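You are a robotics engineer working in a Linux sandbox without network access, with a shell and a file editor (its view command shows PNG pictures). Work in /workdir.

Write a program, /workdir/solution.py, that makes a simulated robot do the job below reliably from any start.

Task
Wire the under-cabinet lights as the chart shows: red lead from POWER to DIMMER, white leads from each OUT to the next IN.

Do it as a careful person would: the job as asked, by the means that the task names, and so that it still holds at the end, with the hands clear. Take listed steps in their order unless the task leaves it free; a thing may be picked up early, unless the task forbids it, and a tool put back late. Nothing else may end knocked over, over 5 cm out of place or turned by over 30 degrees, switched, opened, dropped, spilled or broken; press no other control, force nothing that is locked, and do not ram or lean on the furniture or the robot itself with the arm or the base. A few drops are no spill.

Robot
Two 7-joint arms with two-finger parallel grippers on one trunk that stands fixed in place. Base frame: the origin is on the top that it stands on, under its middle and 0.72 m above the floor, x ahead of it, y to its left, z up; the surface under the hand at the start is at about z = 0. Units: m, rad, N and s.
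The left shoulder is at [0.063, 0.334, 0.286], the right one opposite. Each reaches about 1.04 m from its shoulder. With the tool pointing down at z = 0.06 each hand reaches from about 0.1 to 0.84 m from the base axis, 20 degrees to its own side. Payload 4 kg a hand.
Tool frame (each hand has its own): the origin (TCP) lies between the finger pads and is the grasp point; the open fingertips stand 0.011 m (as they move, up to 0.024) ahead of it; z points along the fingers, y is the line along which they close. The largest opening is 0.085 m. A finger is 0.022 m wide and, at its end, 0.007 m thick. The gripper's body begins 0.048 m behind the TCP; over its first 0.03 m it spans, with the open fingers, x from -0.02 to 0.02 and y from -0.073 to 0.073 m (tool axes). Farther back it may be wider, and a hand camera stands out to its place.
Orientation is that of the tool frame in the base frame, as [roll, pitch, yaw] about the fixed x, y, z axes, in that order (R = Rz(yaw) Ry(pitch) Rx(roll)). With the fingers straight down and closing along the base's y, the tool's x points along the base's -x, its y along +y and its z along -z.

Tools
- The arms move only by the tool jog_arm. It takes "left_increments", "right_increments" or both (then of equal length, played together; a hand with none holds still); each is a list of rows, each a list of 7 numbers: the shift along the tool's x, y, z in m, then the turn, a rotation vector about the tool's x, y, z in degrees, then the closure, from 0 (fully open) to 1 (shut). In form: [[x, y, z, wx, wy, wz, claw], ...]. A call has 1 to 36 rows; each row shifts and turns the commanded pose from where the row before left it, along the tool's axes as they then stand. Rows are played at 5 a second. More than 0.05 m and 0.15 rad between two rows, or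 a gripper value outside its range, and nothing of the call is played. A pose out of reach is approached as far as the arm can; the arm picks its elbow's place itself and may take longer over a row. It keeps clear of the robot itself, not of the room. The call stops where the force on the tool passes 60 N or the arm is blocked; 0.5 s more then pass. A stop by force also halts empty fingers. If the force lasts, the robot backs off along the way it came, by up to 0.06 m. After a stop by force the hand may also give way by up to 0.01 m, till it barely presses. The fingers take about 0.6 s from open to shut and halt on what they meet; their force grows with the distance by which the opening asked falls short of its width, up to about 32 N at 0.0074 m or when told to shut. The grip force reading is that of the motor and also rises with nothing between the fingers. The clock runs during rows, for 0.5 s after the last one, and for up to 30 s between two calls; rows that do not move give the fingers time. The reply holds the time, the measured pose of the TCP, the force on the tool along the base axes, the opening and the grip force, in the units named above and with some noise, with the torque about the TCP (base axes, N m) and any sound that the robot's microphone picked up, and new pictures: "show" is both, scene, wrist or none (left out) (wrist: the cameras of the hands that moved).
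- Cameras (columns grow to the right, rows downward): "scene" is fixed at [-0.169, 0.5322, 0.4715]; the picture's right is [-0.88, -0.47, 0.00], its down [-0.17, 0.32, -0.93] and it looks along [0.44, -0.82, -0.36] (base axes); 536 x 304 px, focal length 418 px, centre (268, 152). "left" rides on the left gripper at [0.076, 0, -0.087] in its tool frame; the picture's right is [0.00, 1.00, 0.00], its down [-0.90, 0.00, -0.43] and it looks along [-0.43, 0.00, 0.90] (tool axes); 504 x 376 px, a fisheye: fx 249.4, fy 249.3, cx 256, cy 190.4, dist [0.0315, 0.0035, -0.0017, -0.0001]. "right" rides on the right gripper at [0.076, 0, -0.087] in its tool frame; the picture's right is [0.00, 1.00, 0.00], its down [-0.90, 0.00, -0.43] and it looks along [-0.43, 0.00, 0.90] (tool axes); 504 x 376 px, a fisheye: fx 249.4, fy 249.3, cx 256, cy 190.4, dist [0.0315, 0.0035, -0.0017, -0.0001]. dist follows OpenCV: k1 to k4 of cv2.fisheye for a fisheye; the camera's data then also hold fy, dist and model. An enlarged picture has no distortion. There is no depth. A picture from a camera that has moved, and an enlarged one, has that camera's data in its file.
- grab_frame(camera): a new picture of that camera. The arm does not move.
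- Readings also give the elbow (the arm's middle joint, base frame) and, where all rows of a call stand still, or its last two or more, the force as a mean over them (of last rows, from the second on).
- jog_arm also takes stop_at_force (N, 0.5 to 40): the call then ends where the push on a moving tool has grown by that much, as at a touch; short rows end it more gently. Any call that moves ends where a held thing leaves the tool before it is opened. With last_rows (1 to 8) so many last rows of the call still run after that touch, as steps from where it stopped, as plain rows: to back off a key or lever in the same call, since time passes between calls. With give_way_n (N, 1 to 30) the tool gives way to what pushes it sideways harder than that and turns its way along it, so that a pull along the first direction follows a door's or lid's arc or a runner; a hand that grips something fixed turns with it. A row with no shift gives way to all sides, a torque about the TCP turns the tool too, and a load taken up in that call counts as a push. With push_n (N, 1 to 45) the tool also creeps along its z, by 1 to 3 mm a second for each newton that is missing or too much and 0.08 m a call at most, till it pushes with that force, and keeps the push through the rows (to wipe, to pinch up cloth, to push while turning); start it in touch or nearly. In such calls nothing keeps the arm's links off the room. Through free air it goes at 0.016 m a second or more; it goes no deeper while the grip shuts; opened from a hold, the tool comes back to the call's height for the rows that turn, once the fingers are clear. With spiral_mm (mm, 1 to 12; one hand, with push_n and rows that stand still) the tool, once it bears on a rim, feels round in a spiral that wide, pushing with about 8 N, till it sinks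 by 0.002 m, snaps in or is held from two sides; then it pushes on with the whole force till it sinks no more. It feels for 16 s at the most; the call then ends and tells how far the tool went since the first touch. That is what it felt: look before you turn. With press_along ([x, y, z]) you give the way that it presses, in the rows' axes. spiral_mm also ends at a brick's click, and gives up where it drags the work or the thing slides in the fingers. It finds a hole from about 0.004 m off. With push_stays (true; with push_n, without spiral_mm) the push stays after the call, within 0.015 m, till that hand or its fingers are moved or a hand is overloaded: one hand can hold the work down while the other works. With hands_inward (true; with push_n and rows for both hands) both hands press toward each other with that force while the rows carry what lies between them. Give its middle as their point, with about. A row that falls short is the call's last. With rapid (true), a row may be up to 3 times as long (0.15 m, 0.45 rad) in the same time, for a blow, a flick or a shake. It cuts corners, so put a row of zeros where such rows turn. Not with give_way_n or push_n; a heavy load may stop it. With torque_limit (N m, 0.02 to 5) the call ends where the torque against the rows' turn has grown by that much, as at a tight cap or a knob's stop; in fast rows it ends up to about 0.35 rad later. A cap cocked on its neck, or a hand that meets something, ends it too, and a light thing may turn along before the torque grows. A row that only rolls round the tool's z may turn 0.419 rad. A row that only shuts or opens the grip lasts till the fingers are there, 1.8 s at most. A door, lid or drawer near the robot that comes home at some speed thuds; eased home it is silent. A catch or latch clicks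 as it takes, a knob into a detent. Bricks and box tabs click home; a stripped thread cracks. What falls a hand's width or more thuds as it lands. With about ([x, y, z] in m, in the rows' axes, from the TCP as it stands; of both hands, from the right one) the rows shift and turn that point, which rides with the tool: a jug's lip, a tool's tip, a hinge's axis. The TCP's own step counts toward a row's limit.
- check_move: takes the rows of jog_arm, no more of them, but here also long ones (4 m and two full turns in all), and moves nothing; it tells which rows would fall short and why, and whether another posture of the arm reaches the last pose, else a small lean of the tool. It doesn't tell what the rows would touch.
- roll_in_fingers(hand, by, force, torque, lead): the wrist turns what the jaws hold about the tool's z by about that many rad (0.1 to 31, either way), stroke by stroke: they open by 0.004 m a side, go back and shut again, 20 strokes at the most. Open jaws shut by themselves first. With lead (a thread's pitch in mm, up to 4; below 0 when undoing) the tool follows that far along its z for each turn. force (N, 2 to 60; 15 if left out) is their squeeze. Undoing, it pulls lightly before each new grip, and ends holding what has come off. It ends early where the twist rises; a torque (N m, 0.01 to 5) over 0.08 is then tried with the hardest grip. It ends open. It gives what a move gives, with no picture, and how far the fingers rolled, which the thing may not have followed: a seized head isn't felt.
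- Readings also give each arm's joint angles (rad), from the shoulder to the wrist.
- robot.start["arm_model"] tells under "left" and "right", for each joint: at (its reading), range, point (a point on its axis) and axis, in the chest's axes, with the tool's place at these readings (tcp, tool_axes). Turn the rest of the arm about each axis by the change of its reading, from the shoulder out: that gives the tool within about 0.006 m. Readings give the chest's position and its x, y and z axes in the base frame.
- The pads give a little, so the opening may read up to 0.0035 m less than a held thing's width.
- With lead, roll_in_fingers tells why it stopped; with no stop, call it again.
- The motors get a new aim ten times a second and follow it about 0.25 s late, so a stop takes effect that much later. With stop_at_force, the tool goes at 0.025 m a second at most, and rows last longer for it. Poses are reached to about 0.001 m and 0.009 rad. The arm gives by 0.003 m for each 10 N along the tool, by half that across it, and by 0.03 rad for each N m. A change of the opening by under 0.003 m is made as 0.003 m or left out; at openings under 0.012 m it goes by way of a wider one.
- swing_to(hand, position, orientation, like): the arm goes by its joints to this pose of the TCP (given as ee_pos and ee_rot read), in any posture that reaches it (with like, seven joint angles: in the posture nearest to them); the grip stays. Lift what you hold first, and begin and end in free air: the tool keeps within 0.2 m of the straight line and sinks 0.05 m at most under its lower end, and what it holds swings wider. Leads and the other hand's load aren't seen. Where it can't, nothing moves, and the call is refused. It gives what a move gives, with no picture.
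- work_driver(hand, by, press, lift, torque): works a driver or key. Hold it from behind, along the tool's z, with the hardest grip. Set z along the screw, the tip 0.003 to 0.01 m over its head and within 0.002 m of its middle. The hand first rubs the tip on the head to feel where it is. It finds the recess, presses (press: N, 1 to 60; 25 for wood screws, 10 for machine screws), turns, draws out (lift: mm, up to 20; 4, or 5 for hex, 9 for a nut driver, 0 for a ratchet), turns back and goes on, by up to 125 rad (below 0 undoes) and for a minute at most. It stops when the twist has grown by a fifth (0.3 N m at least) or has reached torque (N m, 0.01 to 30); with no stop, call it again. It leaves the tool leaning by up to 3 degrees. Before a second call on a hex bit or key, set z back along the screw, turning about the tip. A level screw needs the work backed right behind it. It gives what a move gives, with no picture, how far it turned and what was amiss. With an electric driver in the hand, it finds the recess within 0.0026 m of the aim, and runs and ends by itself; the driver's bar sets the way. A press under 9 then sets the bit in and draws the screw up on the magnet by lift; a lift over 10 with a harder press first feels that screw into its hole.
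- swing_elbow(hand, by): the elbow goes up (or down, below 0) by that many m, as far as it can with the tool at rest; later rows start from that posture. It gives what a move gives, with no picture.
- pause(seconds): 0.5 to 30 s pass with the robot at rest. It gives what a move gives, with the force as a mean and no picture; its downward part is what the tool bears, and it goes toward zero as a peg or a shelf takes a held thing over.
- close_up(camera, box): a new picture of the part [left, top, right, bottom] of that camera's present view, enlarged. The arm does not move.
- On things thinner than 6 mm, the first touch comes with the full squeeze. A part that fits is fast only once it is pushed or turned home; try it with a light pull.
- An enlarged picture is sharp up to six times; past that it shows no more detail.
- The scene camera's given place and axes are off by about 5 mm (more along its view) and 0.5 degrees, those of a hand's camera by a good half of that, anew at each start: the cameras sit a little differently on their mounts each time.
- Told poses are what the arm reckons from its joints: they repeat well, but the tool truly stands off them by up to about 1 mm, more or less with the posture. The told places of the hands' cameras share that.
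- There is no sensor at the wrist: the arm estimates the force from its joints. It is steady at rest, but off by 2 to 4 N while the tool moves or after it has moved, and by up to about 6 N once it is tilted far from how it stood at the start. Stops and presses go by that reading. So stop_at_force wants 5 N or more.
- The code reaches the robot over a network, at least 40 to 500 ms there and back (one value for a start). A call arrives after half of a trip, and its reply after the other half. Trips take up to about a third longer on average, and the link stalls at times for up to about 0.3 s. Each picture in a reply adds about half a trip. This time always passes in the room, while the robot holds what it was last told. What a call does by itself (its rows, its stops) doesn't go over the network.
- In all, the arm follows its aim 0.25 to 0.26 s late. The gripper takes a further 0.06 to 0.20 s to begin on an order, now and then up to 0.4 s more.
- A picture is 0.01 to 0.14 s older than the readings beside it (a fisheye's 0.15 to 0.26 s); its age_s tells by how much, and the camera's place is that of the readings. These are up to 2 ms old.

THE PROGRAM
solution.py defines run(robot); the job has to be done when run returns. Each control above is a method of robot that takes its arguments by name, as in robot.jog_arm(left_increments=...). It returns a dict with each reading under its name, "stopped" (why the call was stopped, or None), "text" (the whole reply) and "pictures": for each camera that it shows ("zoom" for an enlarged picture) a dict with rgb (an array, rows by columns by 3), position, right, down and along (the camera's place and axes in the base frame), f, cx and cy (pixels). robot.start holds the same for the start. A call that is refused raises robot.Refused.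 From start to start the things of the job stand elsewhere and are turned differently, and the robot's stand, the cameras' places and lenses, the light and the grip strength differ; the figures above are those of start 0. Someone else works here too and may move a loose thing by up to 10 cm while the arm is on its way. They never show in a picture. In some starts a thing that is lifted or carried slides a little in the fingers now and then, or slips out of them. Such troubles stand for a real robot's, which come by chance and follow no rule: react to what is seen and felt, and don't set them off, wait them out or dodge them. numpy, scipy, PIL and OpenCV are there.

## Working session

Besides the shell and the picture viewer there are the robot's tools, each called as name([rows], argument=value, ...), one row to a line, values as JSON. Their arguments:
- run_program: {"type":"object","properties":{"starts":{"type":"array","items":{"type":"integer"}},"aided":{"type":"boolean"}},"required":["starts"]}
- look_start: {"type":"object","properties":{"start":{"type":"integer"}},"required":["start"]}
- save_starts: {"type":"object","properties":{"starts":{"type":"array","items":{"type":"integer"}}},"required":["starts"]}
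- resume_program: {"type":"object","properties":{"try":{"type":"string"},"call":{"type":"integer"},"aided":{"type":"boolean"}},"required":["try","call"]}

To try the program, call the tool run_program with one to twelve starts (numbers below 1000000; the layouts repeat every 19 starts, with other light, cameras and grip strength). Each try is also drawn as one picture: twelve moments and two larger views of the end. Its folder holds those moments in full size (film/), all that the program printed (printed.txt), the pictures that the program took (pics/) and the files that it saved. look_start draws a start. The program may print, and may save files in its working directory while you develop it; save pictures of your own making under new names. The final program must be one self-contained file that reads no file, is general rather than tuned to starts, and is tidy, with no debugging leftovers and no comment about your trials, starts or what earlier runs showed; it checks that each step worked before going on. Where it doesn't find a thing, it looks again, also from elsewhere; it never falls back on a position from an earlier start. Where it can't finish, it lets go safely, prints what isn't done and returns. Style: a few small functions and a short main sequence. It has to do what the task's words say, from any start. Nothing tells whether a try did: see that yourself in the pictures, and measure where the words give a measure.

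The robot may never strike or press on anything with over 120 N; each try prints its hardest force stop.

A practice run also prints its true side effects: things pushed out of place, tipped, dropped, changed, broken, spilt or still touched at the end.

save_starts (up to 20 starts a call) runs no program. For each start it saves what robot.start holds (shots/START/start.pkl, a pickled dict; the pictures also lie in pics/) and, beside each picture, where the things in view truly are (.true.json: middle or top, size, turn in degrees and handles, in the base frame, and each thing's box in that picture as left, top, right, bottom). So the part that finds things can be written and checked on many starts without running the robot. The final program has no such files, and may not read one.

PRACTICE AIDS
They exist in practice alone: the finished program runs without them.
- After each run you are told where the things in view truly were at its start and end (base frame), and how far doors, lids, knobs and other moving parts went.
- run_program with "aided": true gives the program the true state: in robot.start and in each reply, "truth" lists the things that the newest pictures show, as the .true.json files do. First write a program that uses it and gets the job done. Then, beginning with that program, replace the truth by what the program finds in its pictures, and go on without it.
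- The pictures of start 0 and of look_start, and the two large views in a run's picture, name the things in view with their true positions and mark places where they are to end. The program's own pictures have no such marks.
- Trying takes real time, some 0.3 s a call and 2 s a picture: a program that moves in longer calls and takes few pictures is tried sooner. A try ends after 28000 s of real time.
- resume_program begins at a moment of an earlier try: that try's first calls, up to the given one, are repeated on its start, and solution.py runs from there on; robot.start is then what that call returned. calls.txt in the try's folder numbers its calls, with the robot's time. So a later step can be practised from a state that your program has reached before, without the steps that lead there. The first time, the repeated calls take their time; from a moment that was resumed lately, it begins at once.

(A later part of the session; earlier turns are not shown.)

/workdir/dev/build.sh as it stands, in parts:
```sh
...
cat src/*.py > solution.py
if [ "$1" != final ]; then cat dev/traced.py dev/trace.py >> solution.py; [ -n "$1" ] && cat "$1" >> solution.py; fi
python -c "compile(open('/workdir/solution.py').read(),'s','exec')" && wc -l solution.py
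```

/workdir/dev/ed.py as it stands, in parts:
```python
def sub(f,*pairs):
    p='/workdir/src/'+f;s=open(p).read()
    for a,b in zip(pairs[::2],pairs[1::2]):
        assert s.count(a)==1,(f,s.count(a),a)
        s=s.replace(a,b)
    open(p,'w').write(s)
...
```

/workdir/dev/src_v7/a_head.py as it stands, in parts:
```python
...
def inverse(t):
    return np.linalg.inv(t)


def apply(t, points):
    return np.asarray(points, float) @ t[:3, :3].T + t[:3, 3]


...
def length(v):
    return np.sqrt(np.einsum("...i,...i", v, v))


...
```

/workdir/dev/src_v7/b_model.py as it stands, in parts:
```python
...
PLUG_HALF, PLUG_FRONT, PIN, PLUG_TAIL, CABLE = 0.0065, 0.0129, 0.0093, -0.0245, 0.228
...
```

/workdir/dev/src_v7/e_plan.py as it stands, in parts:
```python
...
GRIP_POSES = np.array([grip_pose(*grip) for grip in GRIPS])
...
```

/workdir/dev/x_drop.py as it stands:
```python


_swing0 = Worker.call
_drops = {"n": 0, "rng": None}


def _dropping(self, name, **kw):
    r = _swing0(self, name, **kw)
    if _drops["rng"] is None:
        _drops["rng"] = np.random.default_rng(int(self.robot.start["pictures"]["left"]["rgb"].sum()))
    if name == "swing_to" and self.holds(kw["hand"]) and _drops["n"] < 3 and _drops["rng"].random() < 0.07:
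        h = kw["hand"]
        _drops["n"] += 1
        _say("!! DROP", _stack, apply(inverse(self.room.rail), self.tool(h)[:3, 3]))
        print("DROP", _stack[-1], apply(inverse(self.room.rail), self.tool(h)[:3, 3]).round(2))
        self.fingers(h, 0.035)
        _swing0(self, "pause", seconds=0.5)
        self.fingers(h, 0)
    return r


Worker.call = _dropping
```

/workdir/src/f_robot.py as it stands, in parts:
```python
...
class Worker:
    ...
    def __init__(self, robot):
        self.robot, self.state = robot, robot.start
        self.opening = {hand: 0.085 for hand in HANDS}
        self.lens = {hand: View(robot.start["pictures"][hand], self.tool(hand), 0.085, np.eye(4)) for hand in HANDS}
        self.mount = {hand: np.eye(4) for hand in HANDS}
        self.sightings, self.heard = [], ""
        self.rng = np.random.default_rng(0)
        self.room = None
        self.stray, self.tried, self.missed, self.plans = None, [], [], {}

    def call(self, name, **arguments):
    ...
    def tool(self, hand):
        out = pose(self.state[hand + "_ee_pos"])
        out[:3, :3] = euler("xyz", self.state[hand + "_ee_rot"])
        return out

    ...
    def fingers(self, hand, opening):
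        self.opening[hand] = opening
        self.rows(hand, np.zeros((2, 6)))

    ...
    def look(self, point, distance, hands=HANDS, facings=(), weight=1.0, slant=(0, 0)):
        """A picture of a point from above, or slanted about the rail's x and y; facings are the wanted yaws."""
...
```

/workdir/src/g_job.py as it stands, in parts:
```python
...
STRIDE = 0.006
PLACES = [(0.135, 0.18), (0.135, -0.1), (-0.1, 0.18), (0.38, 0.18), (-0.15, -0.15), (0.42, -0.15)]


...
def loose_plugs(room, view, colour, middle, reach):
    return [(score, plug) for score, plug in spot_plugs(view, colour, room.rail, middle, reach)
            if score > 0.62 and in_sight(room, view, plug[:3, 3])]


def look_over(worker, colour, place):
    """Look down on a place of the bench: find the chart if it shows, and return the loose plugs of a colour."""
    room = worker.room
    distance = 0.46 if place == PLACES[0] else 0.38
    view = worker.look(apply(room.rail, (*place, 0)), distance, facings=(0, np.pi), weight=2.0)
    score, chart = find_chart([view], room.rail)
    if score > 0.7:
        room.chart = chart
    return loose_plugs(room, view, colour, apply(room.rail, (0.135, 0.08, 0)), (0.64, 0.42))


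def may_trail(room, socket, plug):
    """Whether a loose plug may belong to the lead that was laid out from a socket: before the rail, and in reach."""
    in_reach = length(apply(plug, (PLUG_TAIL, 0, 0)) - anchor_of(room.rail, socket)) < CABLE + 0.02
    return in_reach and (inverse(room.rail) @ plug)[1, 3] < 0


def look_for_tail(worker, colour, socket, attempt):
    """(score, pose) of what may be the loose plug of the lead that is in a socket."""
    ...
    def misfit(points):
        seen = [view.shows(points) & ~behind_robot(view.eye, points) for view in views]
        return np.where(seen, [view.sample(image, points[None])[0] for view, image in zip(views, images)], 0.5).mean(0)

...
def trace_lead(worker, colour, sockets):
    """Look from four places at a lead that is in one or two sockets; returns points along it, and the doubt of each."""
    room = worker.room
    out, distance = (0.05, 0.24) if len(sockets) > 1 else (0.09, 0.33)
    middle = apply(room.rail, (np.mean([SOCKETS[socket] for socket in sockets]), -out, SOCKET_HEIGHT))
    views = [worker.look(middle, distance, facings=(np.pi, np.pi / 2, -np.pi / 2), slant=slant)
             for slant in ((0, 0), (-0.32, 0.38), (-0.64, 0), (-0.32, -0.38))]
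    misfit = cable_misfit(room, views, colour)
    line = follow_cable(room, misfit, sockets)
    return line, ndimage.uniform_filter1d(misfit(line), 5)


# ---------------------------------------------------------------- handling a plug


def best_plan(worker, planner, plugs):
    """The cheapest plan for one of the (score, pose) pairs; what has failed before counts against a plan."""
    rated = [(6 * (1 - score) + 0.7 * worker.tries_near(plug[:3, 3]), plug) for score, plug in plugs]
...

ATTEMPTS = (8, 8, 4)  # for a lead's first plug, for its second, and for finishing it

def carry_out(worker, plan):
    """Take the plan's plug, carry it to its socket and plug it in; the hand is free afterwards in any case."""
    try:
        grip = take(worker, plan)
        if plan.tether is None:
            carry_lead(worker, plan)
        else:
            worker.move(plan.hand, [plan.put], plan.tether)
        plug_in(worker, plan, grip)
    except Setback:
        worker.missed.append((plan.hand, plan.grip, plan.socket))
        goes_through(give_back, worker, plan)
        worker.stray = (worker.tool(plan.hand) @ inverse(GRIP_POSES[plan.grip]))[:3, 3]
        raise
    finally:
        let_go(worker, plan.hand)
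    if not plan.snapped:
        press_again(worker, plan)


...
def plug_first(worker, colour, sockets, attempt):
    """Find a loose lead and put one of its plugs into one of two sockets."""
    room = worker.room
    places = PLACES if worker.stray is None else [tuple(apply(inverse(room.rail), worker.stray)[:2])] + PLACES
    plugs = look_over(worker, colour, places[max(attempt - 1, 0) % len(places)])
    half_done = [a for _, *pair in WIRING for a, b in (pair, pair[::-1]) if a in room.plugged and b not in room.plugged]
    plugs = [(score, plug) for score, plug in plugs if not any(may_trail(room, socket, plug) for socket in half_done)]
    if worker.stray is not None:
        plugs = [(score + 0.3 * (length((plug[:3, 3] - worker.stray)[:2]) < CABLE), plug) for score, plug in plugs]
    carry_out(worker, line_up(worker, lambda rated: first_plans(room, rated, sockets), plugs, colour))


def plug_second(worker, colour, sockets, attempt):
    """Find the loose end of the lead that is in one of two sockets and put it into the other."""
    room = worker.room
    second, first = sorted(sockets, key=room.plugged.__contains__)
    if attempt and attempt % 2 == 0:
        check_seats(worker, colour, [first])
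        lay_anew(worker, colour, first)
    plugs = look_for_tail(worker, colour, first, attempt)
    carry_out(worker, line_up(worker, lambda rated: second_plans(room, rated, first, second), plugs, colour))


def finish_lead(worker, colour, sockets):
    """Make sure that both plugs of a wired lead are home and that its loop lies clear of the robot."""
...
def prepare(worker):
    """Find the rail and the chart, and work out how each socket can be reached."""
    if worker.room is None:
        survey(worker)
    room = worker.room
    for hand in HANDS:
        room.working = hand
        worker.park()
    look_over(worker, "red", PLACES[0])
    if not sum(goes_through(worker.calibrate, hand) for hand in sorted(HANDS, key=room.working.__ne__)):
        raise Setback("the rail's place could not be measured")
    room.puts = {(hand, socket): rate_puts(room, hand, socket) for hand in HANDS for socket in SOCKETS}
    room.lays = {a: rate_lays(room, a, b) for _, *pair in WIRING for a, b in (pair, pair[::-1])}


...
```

```bash
cd /workdir && python - <<'EOF'
exec(open('/workdir/dev/ed.py').read())
sub('f_robot.py',
'''        self.stray, self.tried, self.missed, self.plans = None, [], [], {}
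''','''        self.stray, self.littered = None, False
        self.tried, self.missed, self.plans = [], [], {}
''')
sub('g_job.py',
'''def may_trail(room, socket, plug):''','''def look_round(worker, colour, spot):
    """The loose plugs of a colour round the spot where a lead was let go, seen from three sides."""
    plugs = []
    for facing in (0, 2, -2):
        view = worker.look(spot * (1, 1, 0), 0.34, facings=[facing], weight=2.0)
        plugs += [(score - length((plug[:3, 3] - spot)[:2]), plug)
                  for score, plug in loose_plugs(worker.room, view, colour, spot, (CABLE, CABLE))]
    return plugs


def may_trail(room, socket, plug):''',
'''    return line, ndimage.uniform_filter1d(misfit(line), 5)
''','''    return line, ndimage.uniform_filter1d(misfit(line), 5)


def ends_at(line, plug):
    """Whether a traced cable runs into a plug's tail."""
    tail = apply(plug, [(PLUG_TAIL, 0, 0), (PLUG_TAIL - 0.012, 0, 0)])
    return cdist(tail[:, :2], line[-9:, :2]).min(1).mean() < 0.01
''',
'''    places = PLACES if worker.stray is None else [tuple(apply(inverse(room.rail), worker.stray)[:2])] + PLACES
    plugs = look_over(worker, colour, places[max(attempt - 1, 0) % len(places)])
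''','''    stray, worker.stray = worker.stray, None
    plugs = [] if stray is None else look_round(worker, colour, stray)
    plugs = plugs or look_over(worker, colour, PLACES[attempt % len(PLACES)])
''',
'''    if worker.stray is not None:
        plugs = [(score + 0.3 * (length((plug[:3, 3] - worker.stray)[:2]) < CABLE), plug) for score, plug in plugs]
''','',
'''PLACES = [(0.135, 0.18), (0.135, -0.1), (-0.1, 0.18), (0.38, 0.18), (-0.15, -0.15), (0.42, -0.15)]
''','''MIDDLE = (0.135, 0.18)
PLACES = [MIDDLE, (0.3, 0.18), (-0.05, 0.18), (0.135, -0.1), MIDDLE, (-0.15, -0.15), (0.42, -0.15)]
''',
'''distance = 0.46 if place == PLACES[0] else 0.38''','''distance = 0.46 if place == MIDDLE else 0.38''',
'''look_over(worker, "red", PLACES[0])''','''look_over(worker, "red", MIDDLE)''',
'''ATTEMPTS = (8, 8, 4)''','''ATTEMPTS = (11, 8, 4)''',
'''        worker.stray = (worker.tool(plan.hand) @ inverse(GRIP_POSES[plan.grip]))[:3, 3]
        raise
''','''        worker.stray = (worker.tool(plan.hand) @ inverse(GRIP_POSES[plan.grip]))[:3, 3]
        worker.littered |= plan.tether is None and apply(inverse(worker.room.rail), worker.stray)[1] < 0.09
        raise
''',
'''    plugs = look_for_tail(worker, colour, first, attempt)
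''','''    plugs = look_for_tail(worker, colour, first, attempt)
    if plugs and worker.littered:
        line, _ = trace_lead(worker, colour, [first])
        plugs = [(score, plug) for score, plug in plugs if ends_at(line, plug)]
''')
s=open('dev/x_drop.py').read()
s=s.replace('''        self.fingers(h, 0)
''','''        self.fingers(h, 0)
        r = {**r, "stopped": "what it held has left the tool"}
''')
open('dev/x_drop.py','w').write(s)
s=open('dev/traced.py').read().replace("look_over ","look_over look_round ")
open('dev/traced.py','w').write(s)
EOF
dev/build.sh dev/x_drop.py
```

```text
1802 solution.py
```

run_program(starts=[205,224,211,223,217,220])

```text
start 205: the program ran to its end; ended at 1008 s after 533 calls; force stops 0; side effects: none; picture: runs/046_start205/film.png
truly, at the start (base frame, m): red lead middle [0.67, -0.021, 0.003]; red plug middle [0.543, 0.016, 0.007], turned 43.0 degrees; red plug middle [0.796, -0.059, 0.007], turned 58.0 degrees; white lead middle [0.248, 0.071, 0.003]; white plug middle [0.125, 0.119, 0.007], turned 47.0 degrees; white plug middle [0.371, 0.023, 0.007], turned 30.0 degrees; white lead middle [0.348, 0.092, 0.003]; white plug middle [0.22, 0.122, 0.007], turned 55.0 degrees; white plug middle [0.477, 0.063, 0.007], turned 38.0 degrees; white lead middle [0.702, 0.061, 0.003]; white plug middle [0.571, 0.079, 0.007], turned 60.0 degrees; white plug middle [0.832, 0.043, 0.007], turned 44.0 degrees; wiring chart middle [0.533, 0.25, 0.133], turned -18.0 degrees
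truly, at the end (base frame, m): red lead middle [0.251, -0.161, 0.014]; red plug middle [0.216, -0.083, 0.025], turned -13.0 degrees; red plug middle [0.301, -0.1, 0.025], turned 127.0 degrees; white lead middle [0.395, -0.187, 0.015]; white plug middle [0.433, -0.126, 0.025], turned -10.0 degrees; white plug middle [0.354, -0.111, 0.024], turned -102.0 degrees; white lead middle [0.675, -0.218, 0.018]; white plug middle [0.618, -0.163, 0.025], turned -12.0 degrees; white plug middle [0.698, -0.179, 0.026], turned -11.0 degrees; white lead middle [0.523, -0.215, 0.016]; white plug middle [0.486, -0.137, 0.025], turned -12.0 degrees; white plug middle [0.565, -0.153, 0.026], turned -11.0 degrees
DROP wire [-0.03 -0.    0.11]
setback: the right arm did not get through: what it held has left the tool
setback: no plug is to be seen that a hand can take to its socket
DROP carry_lead [ 0.3  -0.2   0.37]
setback: the right arm did not get through: what it held has left the tool
DROP carry_lead [ 0.06 -0.08  0.28]
setback: the right arm did not get through: what it held has left the tool
END t 1008.0 calls 533 plugged 8

start 224: the program ran to its end; ended at 2191 s after 1117 calls; force stops 0; side effects: undercab red lead a on the floor; undercab red lead b on the floor; picture: runs/046_start224/film.png
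truly, at the start (base frame, m): red lead middle [0.67, -0.021, 0.003]; red plug middle [0.543, 0.016, 0.007], turned 43.0 degrees; red plug middle [0.796, -0.059, 0.007], turned 58.0 degrees; white lead middle [0.248, 0.071, 0.003]; white plug middle [0.125, 0.119, 0.007], turned 47.0 degrees; white plug middle [0.371, 0.023, 0.007], turned 30.0 degrees; white lead middle [0.348, 0.092, 0.003]; white plug middle [0.22, 0.122, 0.007], turned 55.0 degrees; white plug middle [0.477, 0.063, 0.007], turned 38.0 degrees; white lead middle [0.702, 0.061, 0.003]; white plug middle [0.571, 0.079, 0.007], turned 60.0 degrees; white plug middle [0.832, 0.043, 0.007], turned 44.0 degrees; wiring chart middle [0.533, 0.25, 0.133], turned -18.0 degrees
truly, at the end (base frame, m): white lead middle [0.397, -0.188, 0.013]; white plug middle [0.433, -0.126, 0.025], turned -167.0 degrees; white plug middle [0.355, -0.111, 0.026], turned 120.0 degrees; white lead middle [0.652, -0.242, 0.013]; white plug middle [0.618, -0.163, 0.025], turned 162.0 degrees; white plug middle [0.698, -0.179, 0.025], turned 158.0 degrees; white lead middle [0.404, -0.186, 0.008]; white plug middle [0.486, -0.137, 0.025], turned 108.0 degrees; white plug middle [0.346, -0.218, 0.009], turned -160.0 degrees
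ocket
setback: no plug is to be seen that a hand can take to its socket
setback: no plug is to be seen that a hand can take to its socket
setback: no plug is to be seen that a hand can take to its socket
setback: no plug is to be seen that a hand can take to its socket
setback: no plug is to be seen that a hand can take to its socket
setback: no plug is to be seen that a hand can take to its socket
setback: no plug is to be seen that a hand can take to its socket
DROP wire [ 0.24 -0.    0.11]
setback: the left arm did not get through: what it held has left the tool
setback: the fingers are 0.0177 m apart, so they hold no plug
setback: the fingers are 0.0184 m apart, so they hold no plug
setback: the fingers are 0.0179 m apart, so they hold no plug
setback: the fingers are 0.0184 m apart, so they hold no plug
setback: the fingers are 0.0179 m apart, so they hold no plug
setback: the fingers are 0.0184 m apart, so they hold no plug
setback: the fingers are 0.0184 m apart, so they hold no plug
DROP carry_lead [-0.03 -0.19  0.37]
setback: the right arm did not get through: what it held has left the tool
setback: no plug is to be seen that a hand can take to its socket
setback: no plug is to be seen that a hand can take to its socket
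setback: no plug is to be seen that a hand can take to its socket
setback: no plug is to be seen that a hand can take to its socket
setback: no plug is to be seen that a hand can take to its socket
setback: no plug is to be seen that a hand can take to its socket
setback: no plug is to be seen that a hand can take to its socket
setback: no plug is to be seen that a hand can take to its socket
setback: no plug is to be seen that a hand can take to its socket
setback: no plug is to be seen that a hand can take to its socket
setback: no plug is to be seen that a hand can take to its socket
setback: no plug is to be seen that a hand can take to its socket
setback: no plug is to be seen that a hand can take to its socket
setback: no plug is to be seen that a hand can take to its socket
setback: no plug is to be seen that a hand can take to its socket
setback: no plug is to be seen that a hand can take to its socket
setback: no plug is to be seen that a hand can take to its socket
setback: no plug is to be seen that a hand can take to its socket
setback: no plug is to be seen that a hand can take to its socket
not done: the red lead from POWER OUT to DIMMER IN
not done: the white lead from 1 OUT to 2 IN
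END t 2191.2 calls 1117 plugged 5

start 211: the program ran to its end; ended at 1987 s after 876 calls; force stops 0; side effects: none; picture: runs/046_start211/film.png
truly, at the start (base frame, m): red lead middle [0.3, -0.405, 0.003]; red plug middle [0.299, -0.273, 0.007], turned -30.0 degrees; red plug middle [0.302, -0.536, 0.007], turned -14.0 degrees; white lead middle [0.264, -0.07, 0.003]; white plug middle [0.264, 0.062, 0.007], turned -22.0 degrees; white plug middle [0.264, -0.202, 0.007], turned -39.0 degrees; white lead middle [0.325, -0.038, 0.003]; white plug middle [0.33, 0.094, 0.007], turned -24.0 degrees; white plug middle [0.32, -0.17, 0.007], turned -41.0 degrees; white lead middle [0.347, -0.442, 0.003]; white plug middle [0.351, -0.31, 0.007], turned -23.0 degrees; white plug middle [0.344, -0.573, 0.007], turned -40.0 degrees; wiring chart middle [0.508, -0.227, 0.133], turned -83.0 degrees
truly, at the end (base frame, m): red lead middle [0.1, -0.011, 0.024]; red plug middle [0.084, 0.043, 0.01], turned 129.0 degrees; white lead middle [0.064, -0.198, 0.013]; white plug middle [0.136, -0.22, 0.025], turned 94.0 degrees; white lead middle [0.085, -0.46, 0.012]; white plug middle [0.151, -0.409, 0.025], turned 92.0 degrees; white plug middle [0.158, -0.489, 0.025], turned -85.0 degrees; white lead middle [0.114, -0.347, 0.028]; white plug middle [0.146, -0.355, 0.024], turned 91.0 degrees; white plug middle [0.141, -0.274, 0.025], turned -168.0 degrees
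DROP carry_lead [0.2  0.14 0.37]
setback: the left arm did not get through: what it held has left the tool
DROP wire [ 0.05 -0.03  0.16]
setback: the right arm did not get through: what it held has left the tool
setback: no plug is to be seen that a hand can take to its socket
setback: no plug is to be seen that a hand can take to its socket
setback: no plug is to be seen that a hand can take to its socket
DROP wire [-0.01  0.03  0.11]
setback: the left arm did not get through: what it held has left the tool
setback: no plug is to be seen that a hand can take to its socket
setback: the plug does not snap in
setback: a plug has come out again
setback: no plug is to be seen that a hand can take to its socket
setback: no plug is to be seen that a hand can take to its socket
setback: no plug is to be seen that a hand can take to its socket
setback: no plug is to be seen that a hand can take to its socket
setback: no plug is to be seen that a hand can take to its socket
setback: no plug is to be seen that a hand can take to its socket
setback: no plug is to be seen that a hand can take to its socket
setback: no plug is to be seen that a hand can take to its socket
setback: no plug is to be seen that a hand can take to its socket
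not done: the red lead from POWER OUT to DIMMER IN
END t 1987.2 calls 876 plugged 7

start 223: the program ran to its end; ended at 614 s after 382 calls; force stops 0; side effects: none; picture: runs/046_start223/film.png
truly, at the start (base frame, m): red lead middle [0.732, 0.019, 0.003]; red plug middle [0.602, 0.043, 0.007], turned 49.0 degrees; red plug middle [0.862, -0.004, 0.007], turned 65.0 degrees; white lead middle [0.378, 0.038, 0.003]; white plug middle [0.247, 0.056, 0.007], turned 60.0 degrees; white plug middle [0.508, 0.021, 0.007], turned 43.0 degrees; white lead middle [0.414, 0.101, 0.003]; white plug middle [0.282, 0.107, 0.007], turned 66.0 degrees; white plug middle [0.545, 0.096, 0.007], turned 49.0 degrees; white lead middle [0.797, 0.059, 0.003]; white plug middle [0.666, 0.069, 0.007], turned 64.0 degrees; white plug middle [0.928, 0.05, 0.007], turned 47.0 degrees; wiring chart middle [0.614, 0.264, 0.133], turned -20.0 degrees
truly, at the end (base frame, m): red lead middle [0.372, -0.163, 0.019]; red plug middle [0.324, -0.091, 0.025], turned -79.0 degrees; red plug middle [0.41, -0.099, 0.025], turned 42.0 degrees; white lead middle [0.64, -0.19, 0.013]; white plug middle [0.598, -0.116, 0.025], turned -3.0 degrees; white plug middle [0.679, -0.123, 0.025], turned 132.0 degrees; white lead middle [0.778, -0.202, 0.013]; white plug middle [0.732, -0.128, 0.025], turned -4.0 degrees; white plug middle [0.813, -0.135, 0.025], turned 175.0 degrees; white lead middle [0.509, -0.177, 0.013]; white plug middle [0.464, -0.104, 0.025], turned 166.0 degrees; white plug middle [0.544, -0.111, 0.025], turned 133.0 degrees
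DROP wire [ 0.03 -0.12  0.09]
setback: the right arm did not get through: what it held has left the tool
END t 613.7 calls 382 plugged 8

start 217: the program ran to its end; ended at 1091 s after 581 calls; force stops 0; side effects: none; picture: runs/046_start217/film.png
truly, at the start (base frame, m): red lead middle [0.218, -0.015, 0.003]; red plug middle [0.346, 0.018, 0.007], turned -106.0 degrees; red plug middle [0.091, -0.048, 0.007], turned -91.0 degrees; white lead middle [0.602, -0.002, 0.004]; white plug middle [0.717, 0.063, 0.007], turned -149.0 degrees; white plug middle [0.488, -0.067, 0.007], turned 115.0 degrees; white lead middle [0.677, 0.018, 0.003]; white plug middle [0.806, 0.042, 0.007], turned -77.0 degrees; white plug middle [0.547, -0.006, 0.007], turned 175.0 degrees; white lead middle [0.269, -0.081, 0.003]; white plug middle [0.386, -0.022, 0.007], turned -85.0 degrees; white plug middle [0.152, -0.141, 0.007], turned -102.0 degrees; wiring chart middle [0.558, -0.212, 0.133], turned -162.0 degrees
truly, at the end (base frame, m): red lead middle [0.586, 0.266, 0.012]; red plug middle [0.568, 0.192, 0.025], turned -78.0 degrees; red plug middle [0.652, 0.209, 0.026], turned -57.0 degrees; white lead middle [0.18, 0.182, 0.014]; white plug middle [0.25, 0.129, 0.025], turned 66.0 degrees; white plug middle [0.171, 0.114, 0.025], turned 11.0 degrees; white lead middle [0.319, 0.214, 0.013]; white plug middle [0.383, 0.155, 0.025], turned 155.0 degrees; white plug middle [0.303, 0.14, 0.024], turned 95.0 degrees; white lead middle [0.472, 0.214, 0.016]; white plug middle [0.515, 0.181, 0.025], turned -164.0 degrees; white plug middle [0.436, 0.166, 0.025], turned 39.0 degrees
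DROP carry_lead [-0.03 -0.01  0.11]
setback: the left arm did not get through: what it held has left the tool
setback: no plug is to be seen that a hand can take to its socket
setback: no plug is to be seen that a hand can take to its socket
setback: no plug is to be seen that a hand can take to its socket
setback: no plug is to be seen that a hand can take to its socket
setback: no plug is to be seen that a hand can take to its socket
DROP carry_lead [ 0.22 -0.13  0.37]
setback: the right arm did not get through: what it held has left the tool
DROP carry_lead [ 0.29 -0.01  0.1 ]
setback: the left arm did not get through: what it held has left the tool
setback: what lies there is not a plug
END t 1091.0 calls 581 plugged 8

start 220: the program ran to its end; ended at 1289 s after 652 calls; force stops 0; side effects: none; picture: runs/046_start220/film.png
truly, at the start (base frame, m): red lead middle [0.297, -0.322, 0.003]; red plug middle [0.298, -0.19, 0.007], turned -31.0 degrees; red plug middle [0.297, -0.454, 0.007], turned -15.0 degrees; white lead middle [0.266, 0.089, 0.003]; white plug middle [0.242, 0.219, 0.007], turned -11.0 degrees; white plug middle [0.29, -0.041, 0.007], turned -28.0 degrees; white lead middle [0.311, 0.009, 0.003]; white plug middle [0.317, 0.141, 0.007], turned -24.0 degrees; white plug middle [0.306, -0.122, 0.007], turned -41.0 degrees; white lead middle [0.366, -0.253, 0.003]; white plug middle [0.354, -0.122, 0.007], turned -16.0 degrees; white plug middle [0.379, -0.384, 0.007], turned -33.0 degrees; wiring chart middle [0.576, -0.183, 0.133], turned -89.0 degrees
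truly, at the end (base frame, m): red lead middle [0.113, 0.045, 0.063]; red plug middle [0.127, 0.092, 0.026], turned 169.0 degrees; red plug middle [0.132, 0.006, 0.026], turned -3.0 degrees; white lead middle [0.072, -0.107, 0.012]; white plug middle [0.136, -0.048, 0.025], turned 138.0 degrees; white plug middle [0.141, -0.129, 0.024], turned 176.0 degrees; white lead middle [0.113, -0.392, 0.02]; white plug middle [0.159, -0.399, 0.026], turned 101.0 degrees; white plug middle [0.153, -0.318, 0.025], turned -85.0 degrees; white lead middle [0.134, -0.23, 0.05]; white plug middle [0.145, -0.183, 0.025], turned -81.0 degrees; white plug middle [0.15, -0.263, 0.025], turned 92.0 degrees
setback: swing_to was refused: it found no way there; nothing moved
setback: the fingers missed the cable
END t 1288.6 calls 652 plugged 8
```

```bash
cd /workdir; grep -n "^!!\|^<< look\|^<< best\|^>> wire\|^<< wire\|blocked\|^<< plug_in\|^<< measure\|^>> lay\|^>> give" runs/046_start224/log.txt | grep -v "best_plan no plug\|look_over \[\]" | cut -c1-220 | head -90
```

```text
21:<< look_over [[0.83 (u0.1900 v0.1480 z0.0065 h172 p-0)] [0.82 (u0.4540 v0.1270 z0.0065 h0 p-0)]] cpu 1.8
53:>> wire red
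57:<< look_over [[0.67 (u0.4500 v0.1260 z0.0065 h-7 p-0)] [0.65 (u0.1890 v0.1500 z0.0065 h172 p-0)]] cpu 2.0
59:<< best_plan [3.7 right POWER OUT side1 lean0 roll0 gap0.004 plug(u0.1890 v0.1500 z0.0065 h172 p-0)] cpu 0.9
77:<< measure_plug (u0.1889 v0.1485 z0.0065 h175 p-0) cpu 0.2
103:!! plug_in the pin did not find its hole
104:>> give_back [3.7 right POWER OUT side1 lean0 roll0 gap0.004 plug(u0.1889 v0.1485 z0.0065 h175 p-0)]
119:<< look_round [[0.93 (u-0.1168 v-0.0266 z0.0065 h82 p-0)] [0.94 (u-0.1148 v-0.0266 z0.0065 h82 p-0)] [0.93 (u-0.1158 v-0.0266 z0.0065 h82 p-0)]] cpu 1.4
121:<< best_plan [1.8 right POWER OUT side1 lean5 roll0 gap0.004 plug(u-0.1148 v-0.0266 z0.0065 h82 p-0)] cpu 0.8
136:<< measure_plug (u-0.1160 v-0.0306 z0.0089 h80 p14) cpu 0.2
146:!! DROP ['wire', 'carry_lead'] [-0.0559 -0.1923  0.369 ]
149:!! carry_lead the right arm did not get through: what it held has left the tool
150:>> give_back [1.8 right POWER OUT side1 lean5 roll0 gap0.004 plug(u-0.1160 v-0.0306 z0.0089 h80 p14)]
171:<< look_round [] cpu 1.7
241:<< wire False cpu 24.2
242:>> wire white
246:<< look_over [[0.98 (u-0.1530 v0.1870 z0.0065 h180 p-0)] [0.98 (u0.2020 v0.2150 z0.0065 h180 p-0)] [0.98 (u0.1170 v0.1810 z0.0065 h0 p-0)] [0.97 (u0.0200 v0.1190 z0.0065 h-15 p-0)] [0.97 (u-0.2450 v0.1660 z0.0065 h17
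248:<< best_plan [2.2 right 2 OUT side1 lean0 roll0 gap0.004 plug(u-0.1530 v0.1870 z0.0065 h180 p-0)] cpu 0.8
266:<< measure_plug (u-0.1494 v0.1867 z0.0065 h178 p-0) cpu 0.2
287:<< plug_in None cpu 0.0
295:<< look_for_tail [[0.74 (u0.2680 v-0.2694 z0.0065 h-97 p-0)]] cpu 0.6
310:<< best_plan [2.2 right 3 IN side1 lean0 roll0 gap0.004 plug(u0.2680 v-0.2694 z0.0065 h-97 p-0)] cpu 0.1
326:<< measure_plug (u0.2678 v-0.2704 z0.0065 h-94 p-0) cpu 0.2
341:<< plug_in None cpu 0.0
372:<< wire True cpu 5.4
373:>> wire white
377:<< look_over [[0.98 (u0.2020 v0.2160 z0.0065 h180 p-0)] [0.97 (u-0.2460 v0.1670 z0.0065 h172 p-0)] [0.96 (u0.0190 v0.1200 z0.0065 h-15 p-0)] [0.95 (u0.4670 v0.2320 z0.0065 h0 p-0)]] cpu 1.7
379:<< best_plan [1.6 right 1 OUT side1 lean0 roll0 gap0.004 plug(u0.2020 v0.2160 z0.0065 h180 p-0)] cpu 0.7
394:<< measure_plug (u0.2037 v0.2150 z0.0065 h-176 p-0) cpu 0.2
415:<< plug_in None cpu 0.0
423:<< look_for_tail [[0.82 (u0.0130 v-0.1864 z0.0065 h-173 p-0)]] cpu 0.6
439:<< best_plan [2.3 left 2 IN side1 lean12 roll0 gap0.004 plug(u0.0130 v-0.1864 z0.0065 h-173 p-0)] cpu 0.1
457:<< measure_plug (u0.0128 v-0.1855 z0.0065 h-170 p-0) cpu 0.2
466:!! DROP ['wire'] [ 0.243  -0.0003  0.1055]
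469:>> give_back [2.3 left 2 IN side1 lean12 roll0 gap0.004 plug(u0.0128 v-0.1855 z0.0065 h-170 p-0)]
479:<< look_for_tail [[0.31 (u0.2600 v-0.2054 z0.0065 h-15 p-0)]] cpu 0.6
493:<< best_plan [5.0 right 2 IN side1 lean0 roll0 gap0.004 plug(u0.2600 v-0.2054 z0.0065 h-15 p-0)] cpu 0.1
512:<< measure_plug (u0.2577 v-0.2029 z0.0082 h-10 p-1) cpu 0.2
517:!! take the fingers are 0.0177 m apart, so they hold no plug
518:>> give_back [5.0 right 2 IN side1 lean0 roll0 gap0.004 plug(u0.2577 v-0.2029 z0.0082 h-10 p-1)]
542:>> lay_anew white 1 OUT
573:<< look_for_tail [[0.81 (u0.0430 v-0.1414 z0.0065 h-60 p-0)] [-0.14 (u0.3960 v-0.0784 z0.0065 h-90 p-0)] [-0.03 (u0.3080 v-0.0514 z0.0065 h-97 p-0)]] cpu 0.7
588:<< best_plan [1.9 right 2 IN side1 lean5 roll0 gap0.004 plug(u0.0430 v-0.1414 z0.0065 h-60 p-0)] cpu 0.2
604:<< measure_plug (u0.0421 v-0.1411 z0.0074 h-56 p18) cpu 0.2
606:<< best_plan [1.5 right 2 IN side1 lean5 roll0 gap0.004 plug(u0.0421 v-0.1411 z0.0074 h-56 p18)] cpu 0.1
620:<< measure_plug (u0.0431 v-0.1426 z0.0102 h-61 p-2) cpu 0.2
622:<< best_plan [2.1 right 2 IN side1 lean5 roll0 gap0.004 plug(u0.0431 v-0.1426 z0.0102 h-61 p-2)] cpu 0.2
636:<< measure_plug (u0.0424 v-0.1423 z0.0098 h-60 p10) cpu 0.2
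641:!! take the fingers are 0.0184 m apart, so they hold no plug
642:>> give_back [2.1 right 2 IN side1 lean5 roll0 gap0.004 plug(u0.0424 v-0.1423 z0.0098 h-60 p10)]
652:<< look_for_tail [[0.84 (u0.0420 v-0.1394 z0.0065 h-60 p-0)]] cpu 0.6
667:<< best_plan [3.9 right 2 IN side1 lean12 roll0 gap0.004 plug(u0.0420 v-0.1394 z0.0065 h-60 p-0)] cpu 0.1
683:<< measure_plug (u0.0430 v-0.1392 z0.0049 h-59 p1) cpu 0.2
688:!! take the fingers are 0.0179 m apart, so they hold no plug
689:>> give_back [3.9 right 2 IN side1 lean12 roll0 gap0.004 plug(u0.0430 v-0.1392 z0.0049 h-59 p1)]
714:>> lay_anew white 1 OUT
747:<< look_for_tail [[0.78 (u0.2310 v-0.2124 z0.0065 h0 p-0)] [0.18 (u0.3920 v-0.0724 z0.0065 h-83 p-0)]] cpu 0.6
763:<< best_plan [2.1 right 2 IN side1 lean-15 roll0 gap0.004 plug(u0.2310 v-0.2124 z0.0065 h0 p-0)] cpu 0.1
779:<< measure_plug (u0.2272 v-0.2125 z0.0080 h-3 p3) cpu 0.2
784:!! take the fingers are 0.0184 m apart, so they hold no plug
785:>> give_back [2.1 right 2 IN side1 lean-15 roll0 gap0.004 plug(u0.2272 v-0.2125 z0.0080 h-3 p3)]
796:<< look_for_tail [[0.76 (u0.2250 v-0.2134 z0.0065 h0 p-0)]] cpu 0.6
812:<< best_plan [3.6 right 2 IN side1 lean20 roll0 gap0.004 plug(u0.2250 v-0.2134 z0.0065 h0 p-0)] cpu 0.1
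828:<< measure_plug (u0.2254 v-0.2122 z0.0081 h-2 p-0) cpu 0.2
833:!! take the fingers are 0.0179 m apart, so they hold no plug
834:>> give_back [3.6 right 2 IN side1 lean20 roll0 gap0.004 plug(u0.2254 v-0.2122 z0.0081 h-2 p-0)]
858:>> lay_anew white 1 OUT
890:<< look_for_tail [[0.80 (u0.0390 v-0.1164 z0.0065 h-67 p-0)] [0.01 (u0.3110 v-0.0624 z0.0065 h-97 p-0)] [-0.16 (u0.3990 v-0.0774 z0.0065 h-90 p-0)] [0.43 (u0.0240 v-0.0774 z0.0065 h105 p-0)]] cpu 0.7
905:<< best_plan [3.0 left 2 IN side1 lean0 roll-15 gap0.004 plug(u0.0390 v-0.1164 z0.0065 h-67 p-0)] cpu 0.4
923:<< measure_plug (u0.0396 v-0.1188 z0.0090 h-60 p13) cpu 0.2
928:!! take the fingers are 0.0184 m apart, so they hold no plug
929:>> give_back [3.0 left 2 IN side1 lean0 roll-15 gap0.004 plug(u0.0396 v-0.1188 z0.0090 h-60 p13)]
939:<< look_for_tail [[0.81 (u0.0390 v-0.1174 z0.0065 h-60 p-0)]] cpu 0.6
953:<< best_plan [3.2 left 2 IN side1 lean5 roll-15 gap0.004 plug(u0.0390 v-0.1174 z0.0065 h-60 p-0)] cpu 0.2
969:<< measure_plug (u0.0394 v-0.1189 z0.0086 h-60 p7) cpu 0.2
974:!! take the fingers are 0.0184 m apart, so they hold no plug
975:>> give_back [3.2 left 2 IN side1 lean5 roll-15 gap0.004 plug(u0.0394 v-0.1189 z0.0086 h-60 p7)]
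984:<< wire False cpu 41.8
985:>> wire white
990:<< look_over [[0.97 (u-0.2470 v0.1670 z0.0065 h172 p-0)] [0.96 (u0.0180 v0.1200 z0.0065 h-15 p-0)]] cpu 1.6
992:<< best_plan [1.3 right DIMMER OUT side1 lean0 roll0 gap0.004 plug(u-0.2470 v0.1670 z0.0065 h172 p-0)] cpu 0.7
1008:<< measure_plug (u-0.2412 v0.1648 z0.0065 h170 p-0) cpu 0.1
1019:!! DROP ['wire', 'carry_lead'] [-0.0315 -0.1942  0.3687]
1022:!! carry_lead the right arm did not get through: what it held has left the tool
1023:>> give_back [1.3 right DIMMER OUT side1 lean0 roll0 gap0.004 plug(u-0.2412 v0.1648 z0.0065 h170 p-0)]
1038:<< look_round [[0.85 (u-0.0795 v-0.0664 z0.0065 h128 p-0)] [0.80 (u0.0415 v-0.1194 z0.0065 h-60 p-0)] [0.85 (u-0.0795 v-0.0654 z0.0065 h128 p-0)] [0.58 (u0.0385 v-0.1224 z0.0065 h-67 p-0)] [0.85 (u-0.0795 v-0.0644 z
1040:<< best_plan [4.1 right DIMMER OUT side1 lean20 roll0 gap0.004 plug(u0.0045 v-0.3054 z0.0065 h-90 p-0)] cpu 0.6
1056:<< measure_plug (u0.0061 v-0.3095 z0.0065 h-84 p-0) cpu 0.2
1081:<< plug_in None cpu 0.0
1090:<< look_for_tail [[0.92 (u-0.0380 v-0.2564 z0.0065 h-90 p-0)] [0.67 (u0.0440 v-0.1164 z0.0065 h-60 p-0)]] cpu 0.5
```

```bash
cd /workdir && grep -n "^!!\|^<< look\|^<< best\|^>> wire\|^<< wire\|blocked\|^<< plug_in\|^<< measure\|^>> lay\|^>> give\|   press \|   line" runs/046_start211/log.txt | grep -v "best_plan no plug\|look_over \[\]" | cut -c1-260 | head -60
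```

```text
22:<< look_over [[0.82 (u0.1660 v0.1450 z0.0065 h172 p-0)] [0.80 (u0.4290 v0.1310 z0.0065 h0 p-0)]] cpu 1.9
53:>> wire red
57:<< look_over [[0.83 (u0.1730 v0.1450 z0.0065 h172 p-0)] [0.79 (u0.4370 v0.1270 z0.0065 h-7 p-0)]] cpu 2.0
59:<< best_plan [3.5 left DIMMER IN side-1 lean5 roll0 gap0.004 plug(u0.1730 v0.1450 z0.0065 h172 p-0)] cpu 0.9
74:<< measure_plug (u0.1727 v0.1446 z0.0065 h176 p-0) cpu 0.2
83:!! DROP ['wire', 'carry_lead'] [0.1968 0.1431 0.3687]
86:!! carry_lead the left arm did not get through: what it held has left the tool
87:>> give_back [3.5 left DIMMER IN side-1 lean5 roll0 gap0.004 plug(u0.1727 v0.1446 z0.0065 h176 p-0)]
102:<< look_round [[0.83 (u0.1232 v0.1638 z0.0065 h-158 p-0)] [0.70 (u0.3862 v0.1248 z0.0065 h-15 p-0)] [0.84 (u0.1242 v0.1638 z0.0065 h-158 p-0)] [0.61 (u0.3842 v0.1238 z0.0065 h-15 p-0)] [0.72 (u0.1272 v0.1668 z0.0065 h-165 p-0)] [0.59 (u0.3752 v0.1278 z0.00
104:<< best_plan [3.5 left DIMMER IN side-1 lean12 roll0 gap0.004 plug(u0.1242 v0.1638 z0.0065 h-158 p-0)] cpu 0.9
119:<< measure_plug (u0.1246 v0.1633 z0.0065 h-158 p-0) cpu 0.2
138:   press from [-13.7  -0.3  -0.4   1.   -7.    5.9]
139:   press 107 -6.5:2 -5.4:5 -4.6:8 -4.0:11 0.2:10* 0.4:12* 0.4:1* pitch [4, 2, -4, -8, -7, -6, 0] end [ 0.4 -0.4 -0.5  2.9  0.   2.5] [-0.9 -2.9 -3.3]
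140:<< plug_in None cpu 0.0
148:<< look_for_tail [[0.69 (u0.0110 v-0.2394 z0.0065 h-45 p-0)]] cpu 0.7
150:<< best_plan [3.9 right POWER OUT side1 lean20 roll0 gap0.004 plug(u0.0110 v-0.2394 z0.0065 h-45 p-0)] cpu 0.2
173:<< measure_plug (u0.0133 v-0.2421 z0.0065 h-43 p-0) cpu 0.2
175:<< best_plan [2.6 right POWER OUT side1 lean28 roll0 gap0.004 plug(u0.0133 v-0.2421 z0.0065 h-43 p-0)] cpu 0.7
189:<< measure_plug (u0.0135 v-0.2428 z0.0065 h-43 p-0) cpu 0.2
197:!! DROP ['wire'] [ 0.0532 -0.0342  0.1577]
200:>> give_back [2.6 right POWER OUT side1 lean28 roll0 gap0.004 plug(u0.0135 v-0.2428 z0.0065 h-43 p-0)]
209:<< look_for_tail [] cpu 0.6
231:>> lay_anew red DIMMER IN
242:   line 172 ['DIMMER IN'] gap 54.8 at 38 misfit 0.11 [[-29, -55, 26], [-25, -84, 24], [-3, -99, 31], [23, -88, 36], [44, -66, 35], [68, -51, 28], [94, -46, 14], [119, -58, 3]]
259:<< look_for_tail [[0.70 (u0.0540 v-0.1654 z0.0065 h0 p-0)]] cpu 0.6
261:<< best_plan [4.5 left POWER OUT side1 lean0 roll0 gap0.004 plug(u0.0540 v-0.1654 z0.0065 h0 p-0)] cpu 0.2
277:<< measure_plug (u0.0513 v-0.1642 z0.0103 h-1 p29) cpu 0.2
285:<< look_for_tail [[0.73 (u0.0520 v-0.1634 z0.0065 h-7 p-0)]] cpu 0.6
287:<< best_plan [4.9 left POWER OUT side1 lean0 roll0 gap0.004 plug(u0.0520 v-0.1634 z0.0065 h-7 p-0)] cpu 0.2
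302:<< measure_plug (u0.0519 v-0.1643 z0.0121 h-2 p27) cpu 0.2
325:>> lay_anew red DIMMER IN
336:   line 231 ['DIMMER IN'] gap 21.7 at 19 misfit 0.11 [[-29, -55, 22], [-41, -78, 8], [-49, -105, 1], [-51, -134, 6], [-50, -161, 20], [-26, -172, 28], [3, -168, 29], [32, -162, 23]]
359:<< look_for_tail [[0.71 (u0.0070 v-0.2154 z0.0065 h-38 p-0)]] cpu 0.9
361:<< best_plan [4.4 left POWER OUT side1 lean0 roll0 gap0.004 plug(u0.0070 v-0.2154 z0.0065 h-38 p-0)] cpu 0.2
382:<< measure_plug (u0.0096 v-0.2194 z0.0120 h-32 p27) cpu 0.2
384:<< best_plan [4.5 left POWER OUT side1 lean0 roll0 gap0.004 plug(u0.0096 v-0.2194 z0.0120 h-32 p27)] cpu 1.3
399:<< measure_plug (u0.0094 v-0.2195 z0.0123 h-31 p26) cpu 0.2
407:!! DROP ['wire'] [-0.0076  0.0311  0.106 ]
410:>> give_back [4.5 left POWER OUT side1 lean0 roll0 gap0.004 plug(u0.0094 v-0.2195 z0.0123 h-31 p26)]
421:<< look_for_tail [] cpu 0.7
443:>> lay_anew red DIMMER IN
454:   line 310 ['DIMMER IN'] gap 60.3 at 8 misfit 0.1 [[-29, -54, 29], [-30, -73, 50], [-23, -61, 75], [-27, -33, 79], [-40, -7, 79], [-41, 19, 66], [-31, 43, 51], [-4, 53, 43]]
470:<< look_for_tail [[0.81 (u-0.0230 v-0.1834 z0.0065 h-38 p-0)]] cpu 0.6
472:<< best_plan [4.0 left POWER OUT side1 lean5 roll0 gap0.004 plug(u-0.0230 v-0.1834 z0.0065 h-38 p-0)] cpu 0.2
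489:<< measure_plug (u-0.0246 v-0.1860 z0.0182 h-27 p16) cpu 0.2
491:<< best_plan [3.9 left POWER OUT side1 lean5 roll0 gap0.004 plug(u-0.0246 v-0.1860 z0.0182 h-27 p16)] cpu 0.2
505:<< measure_plug (u-0.0245 v-0.1860 z0.0193 h-27 p18) cpu 0.2
525:   press from [-13.4   0.4   0.    0.6   2.3   5.4]
526:   press 368 -5.5:2 -5.5:5 -5.6:10 -5.7:17 -5.5:21 -5.4:26 -3.5:28 -1.4:30 0.3:33 0.9:38 1.0:43 0.7:1 pitch [-4, 14, 11, 7, 11, 9, 2, 4, 7, 2, 9, 0] end [ 0.7 -0.3  0.4 -1.4 -0.7  4.6] [-0.9  0.5  1.1]
527:<< plug_in None cpu 0.1
539:   press from [-4.5  0.1  0.1 -1.6 -1.3 -6.5]
540:   press 378 4.3:-0 4.4:-0 pitch [0, 0] end [ 4.4 -0.1  0.2 -1.6 -0.3 -6.5] [0.3 0.4 1. ]
545:!! press_again the plug does not snap in
597:!! press_again a plug has come out again
598:!! check_seats a plug has come out again
599:!! finish_lead a plug has come out again
605:<< look_for_tail [[0.67 (u-0.1120 v-0.0184 z0.0065 h45 p-0)]] cpu 0.6
611:<< wire False cpu 36.2
612:>> wire white
618:<< look_over [[0.99 (u0.2140 v0.1930 z0.0065 h172 p-0)] [0.98 (u0.1020 v0.1140 z0.0065 h-7 p-0)] [0.97 (u-0.1940 v0.2050 z0.0065 h172 p-0)] [0.97 (u0.0740 v0.1740 z0.0065 h-7 p-0)] [0.97 (u-0.1670 v0.1370 z0.0065 h172 p-0)] [0.93 (u0.4780 v0.1650 z0.0065 h
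```

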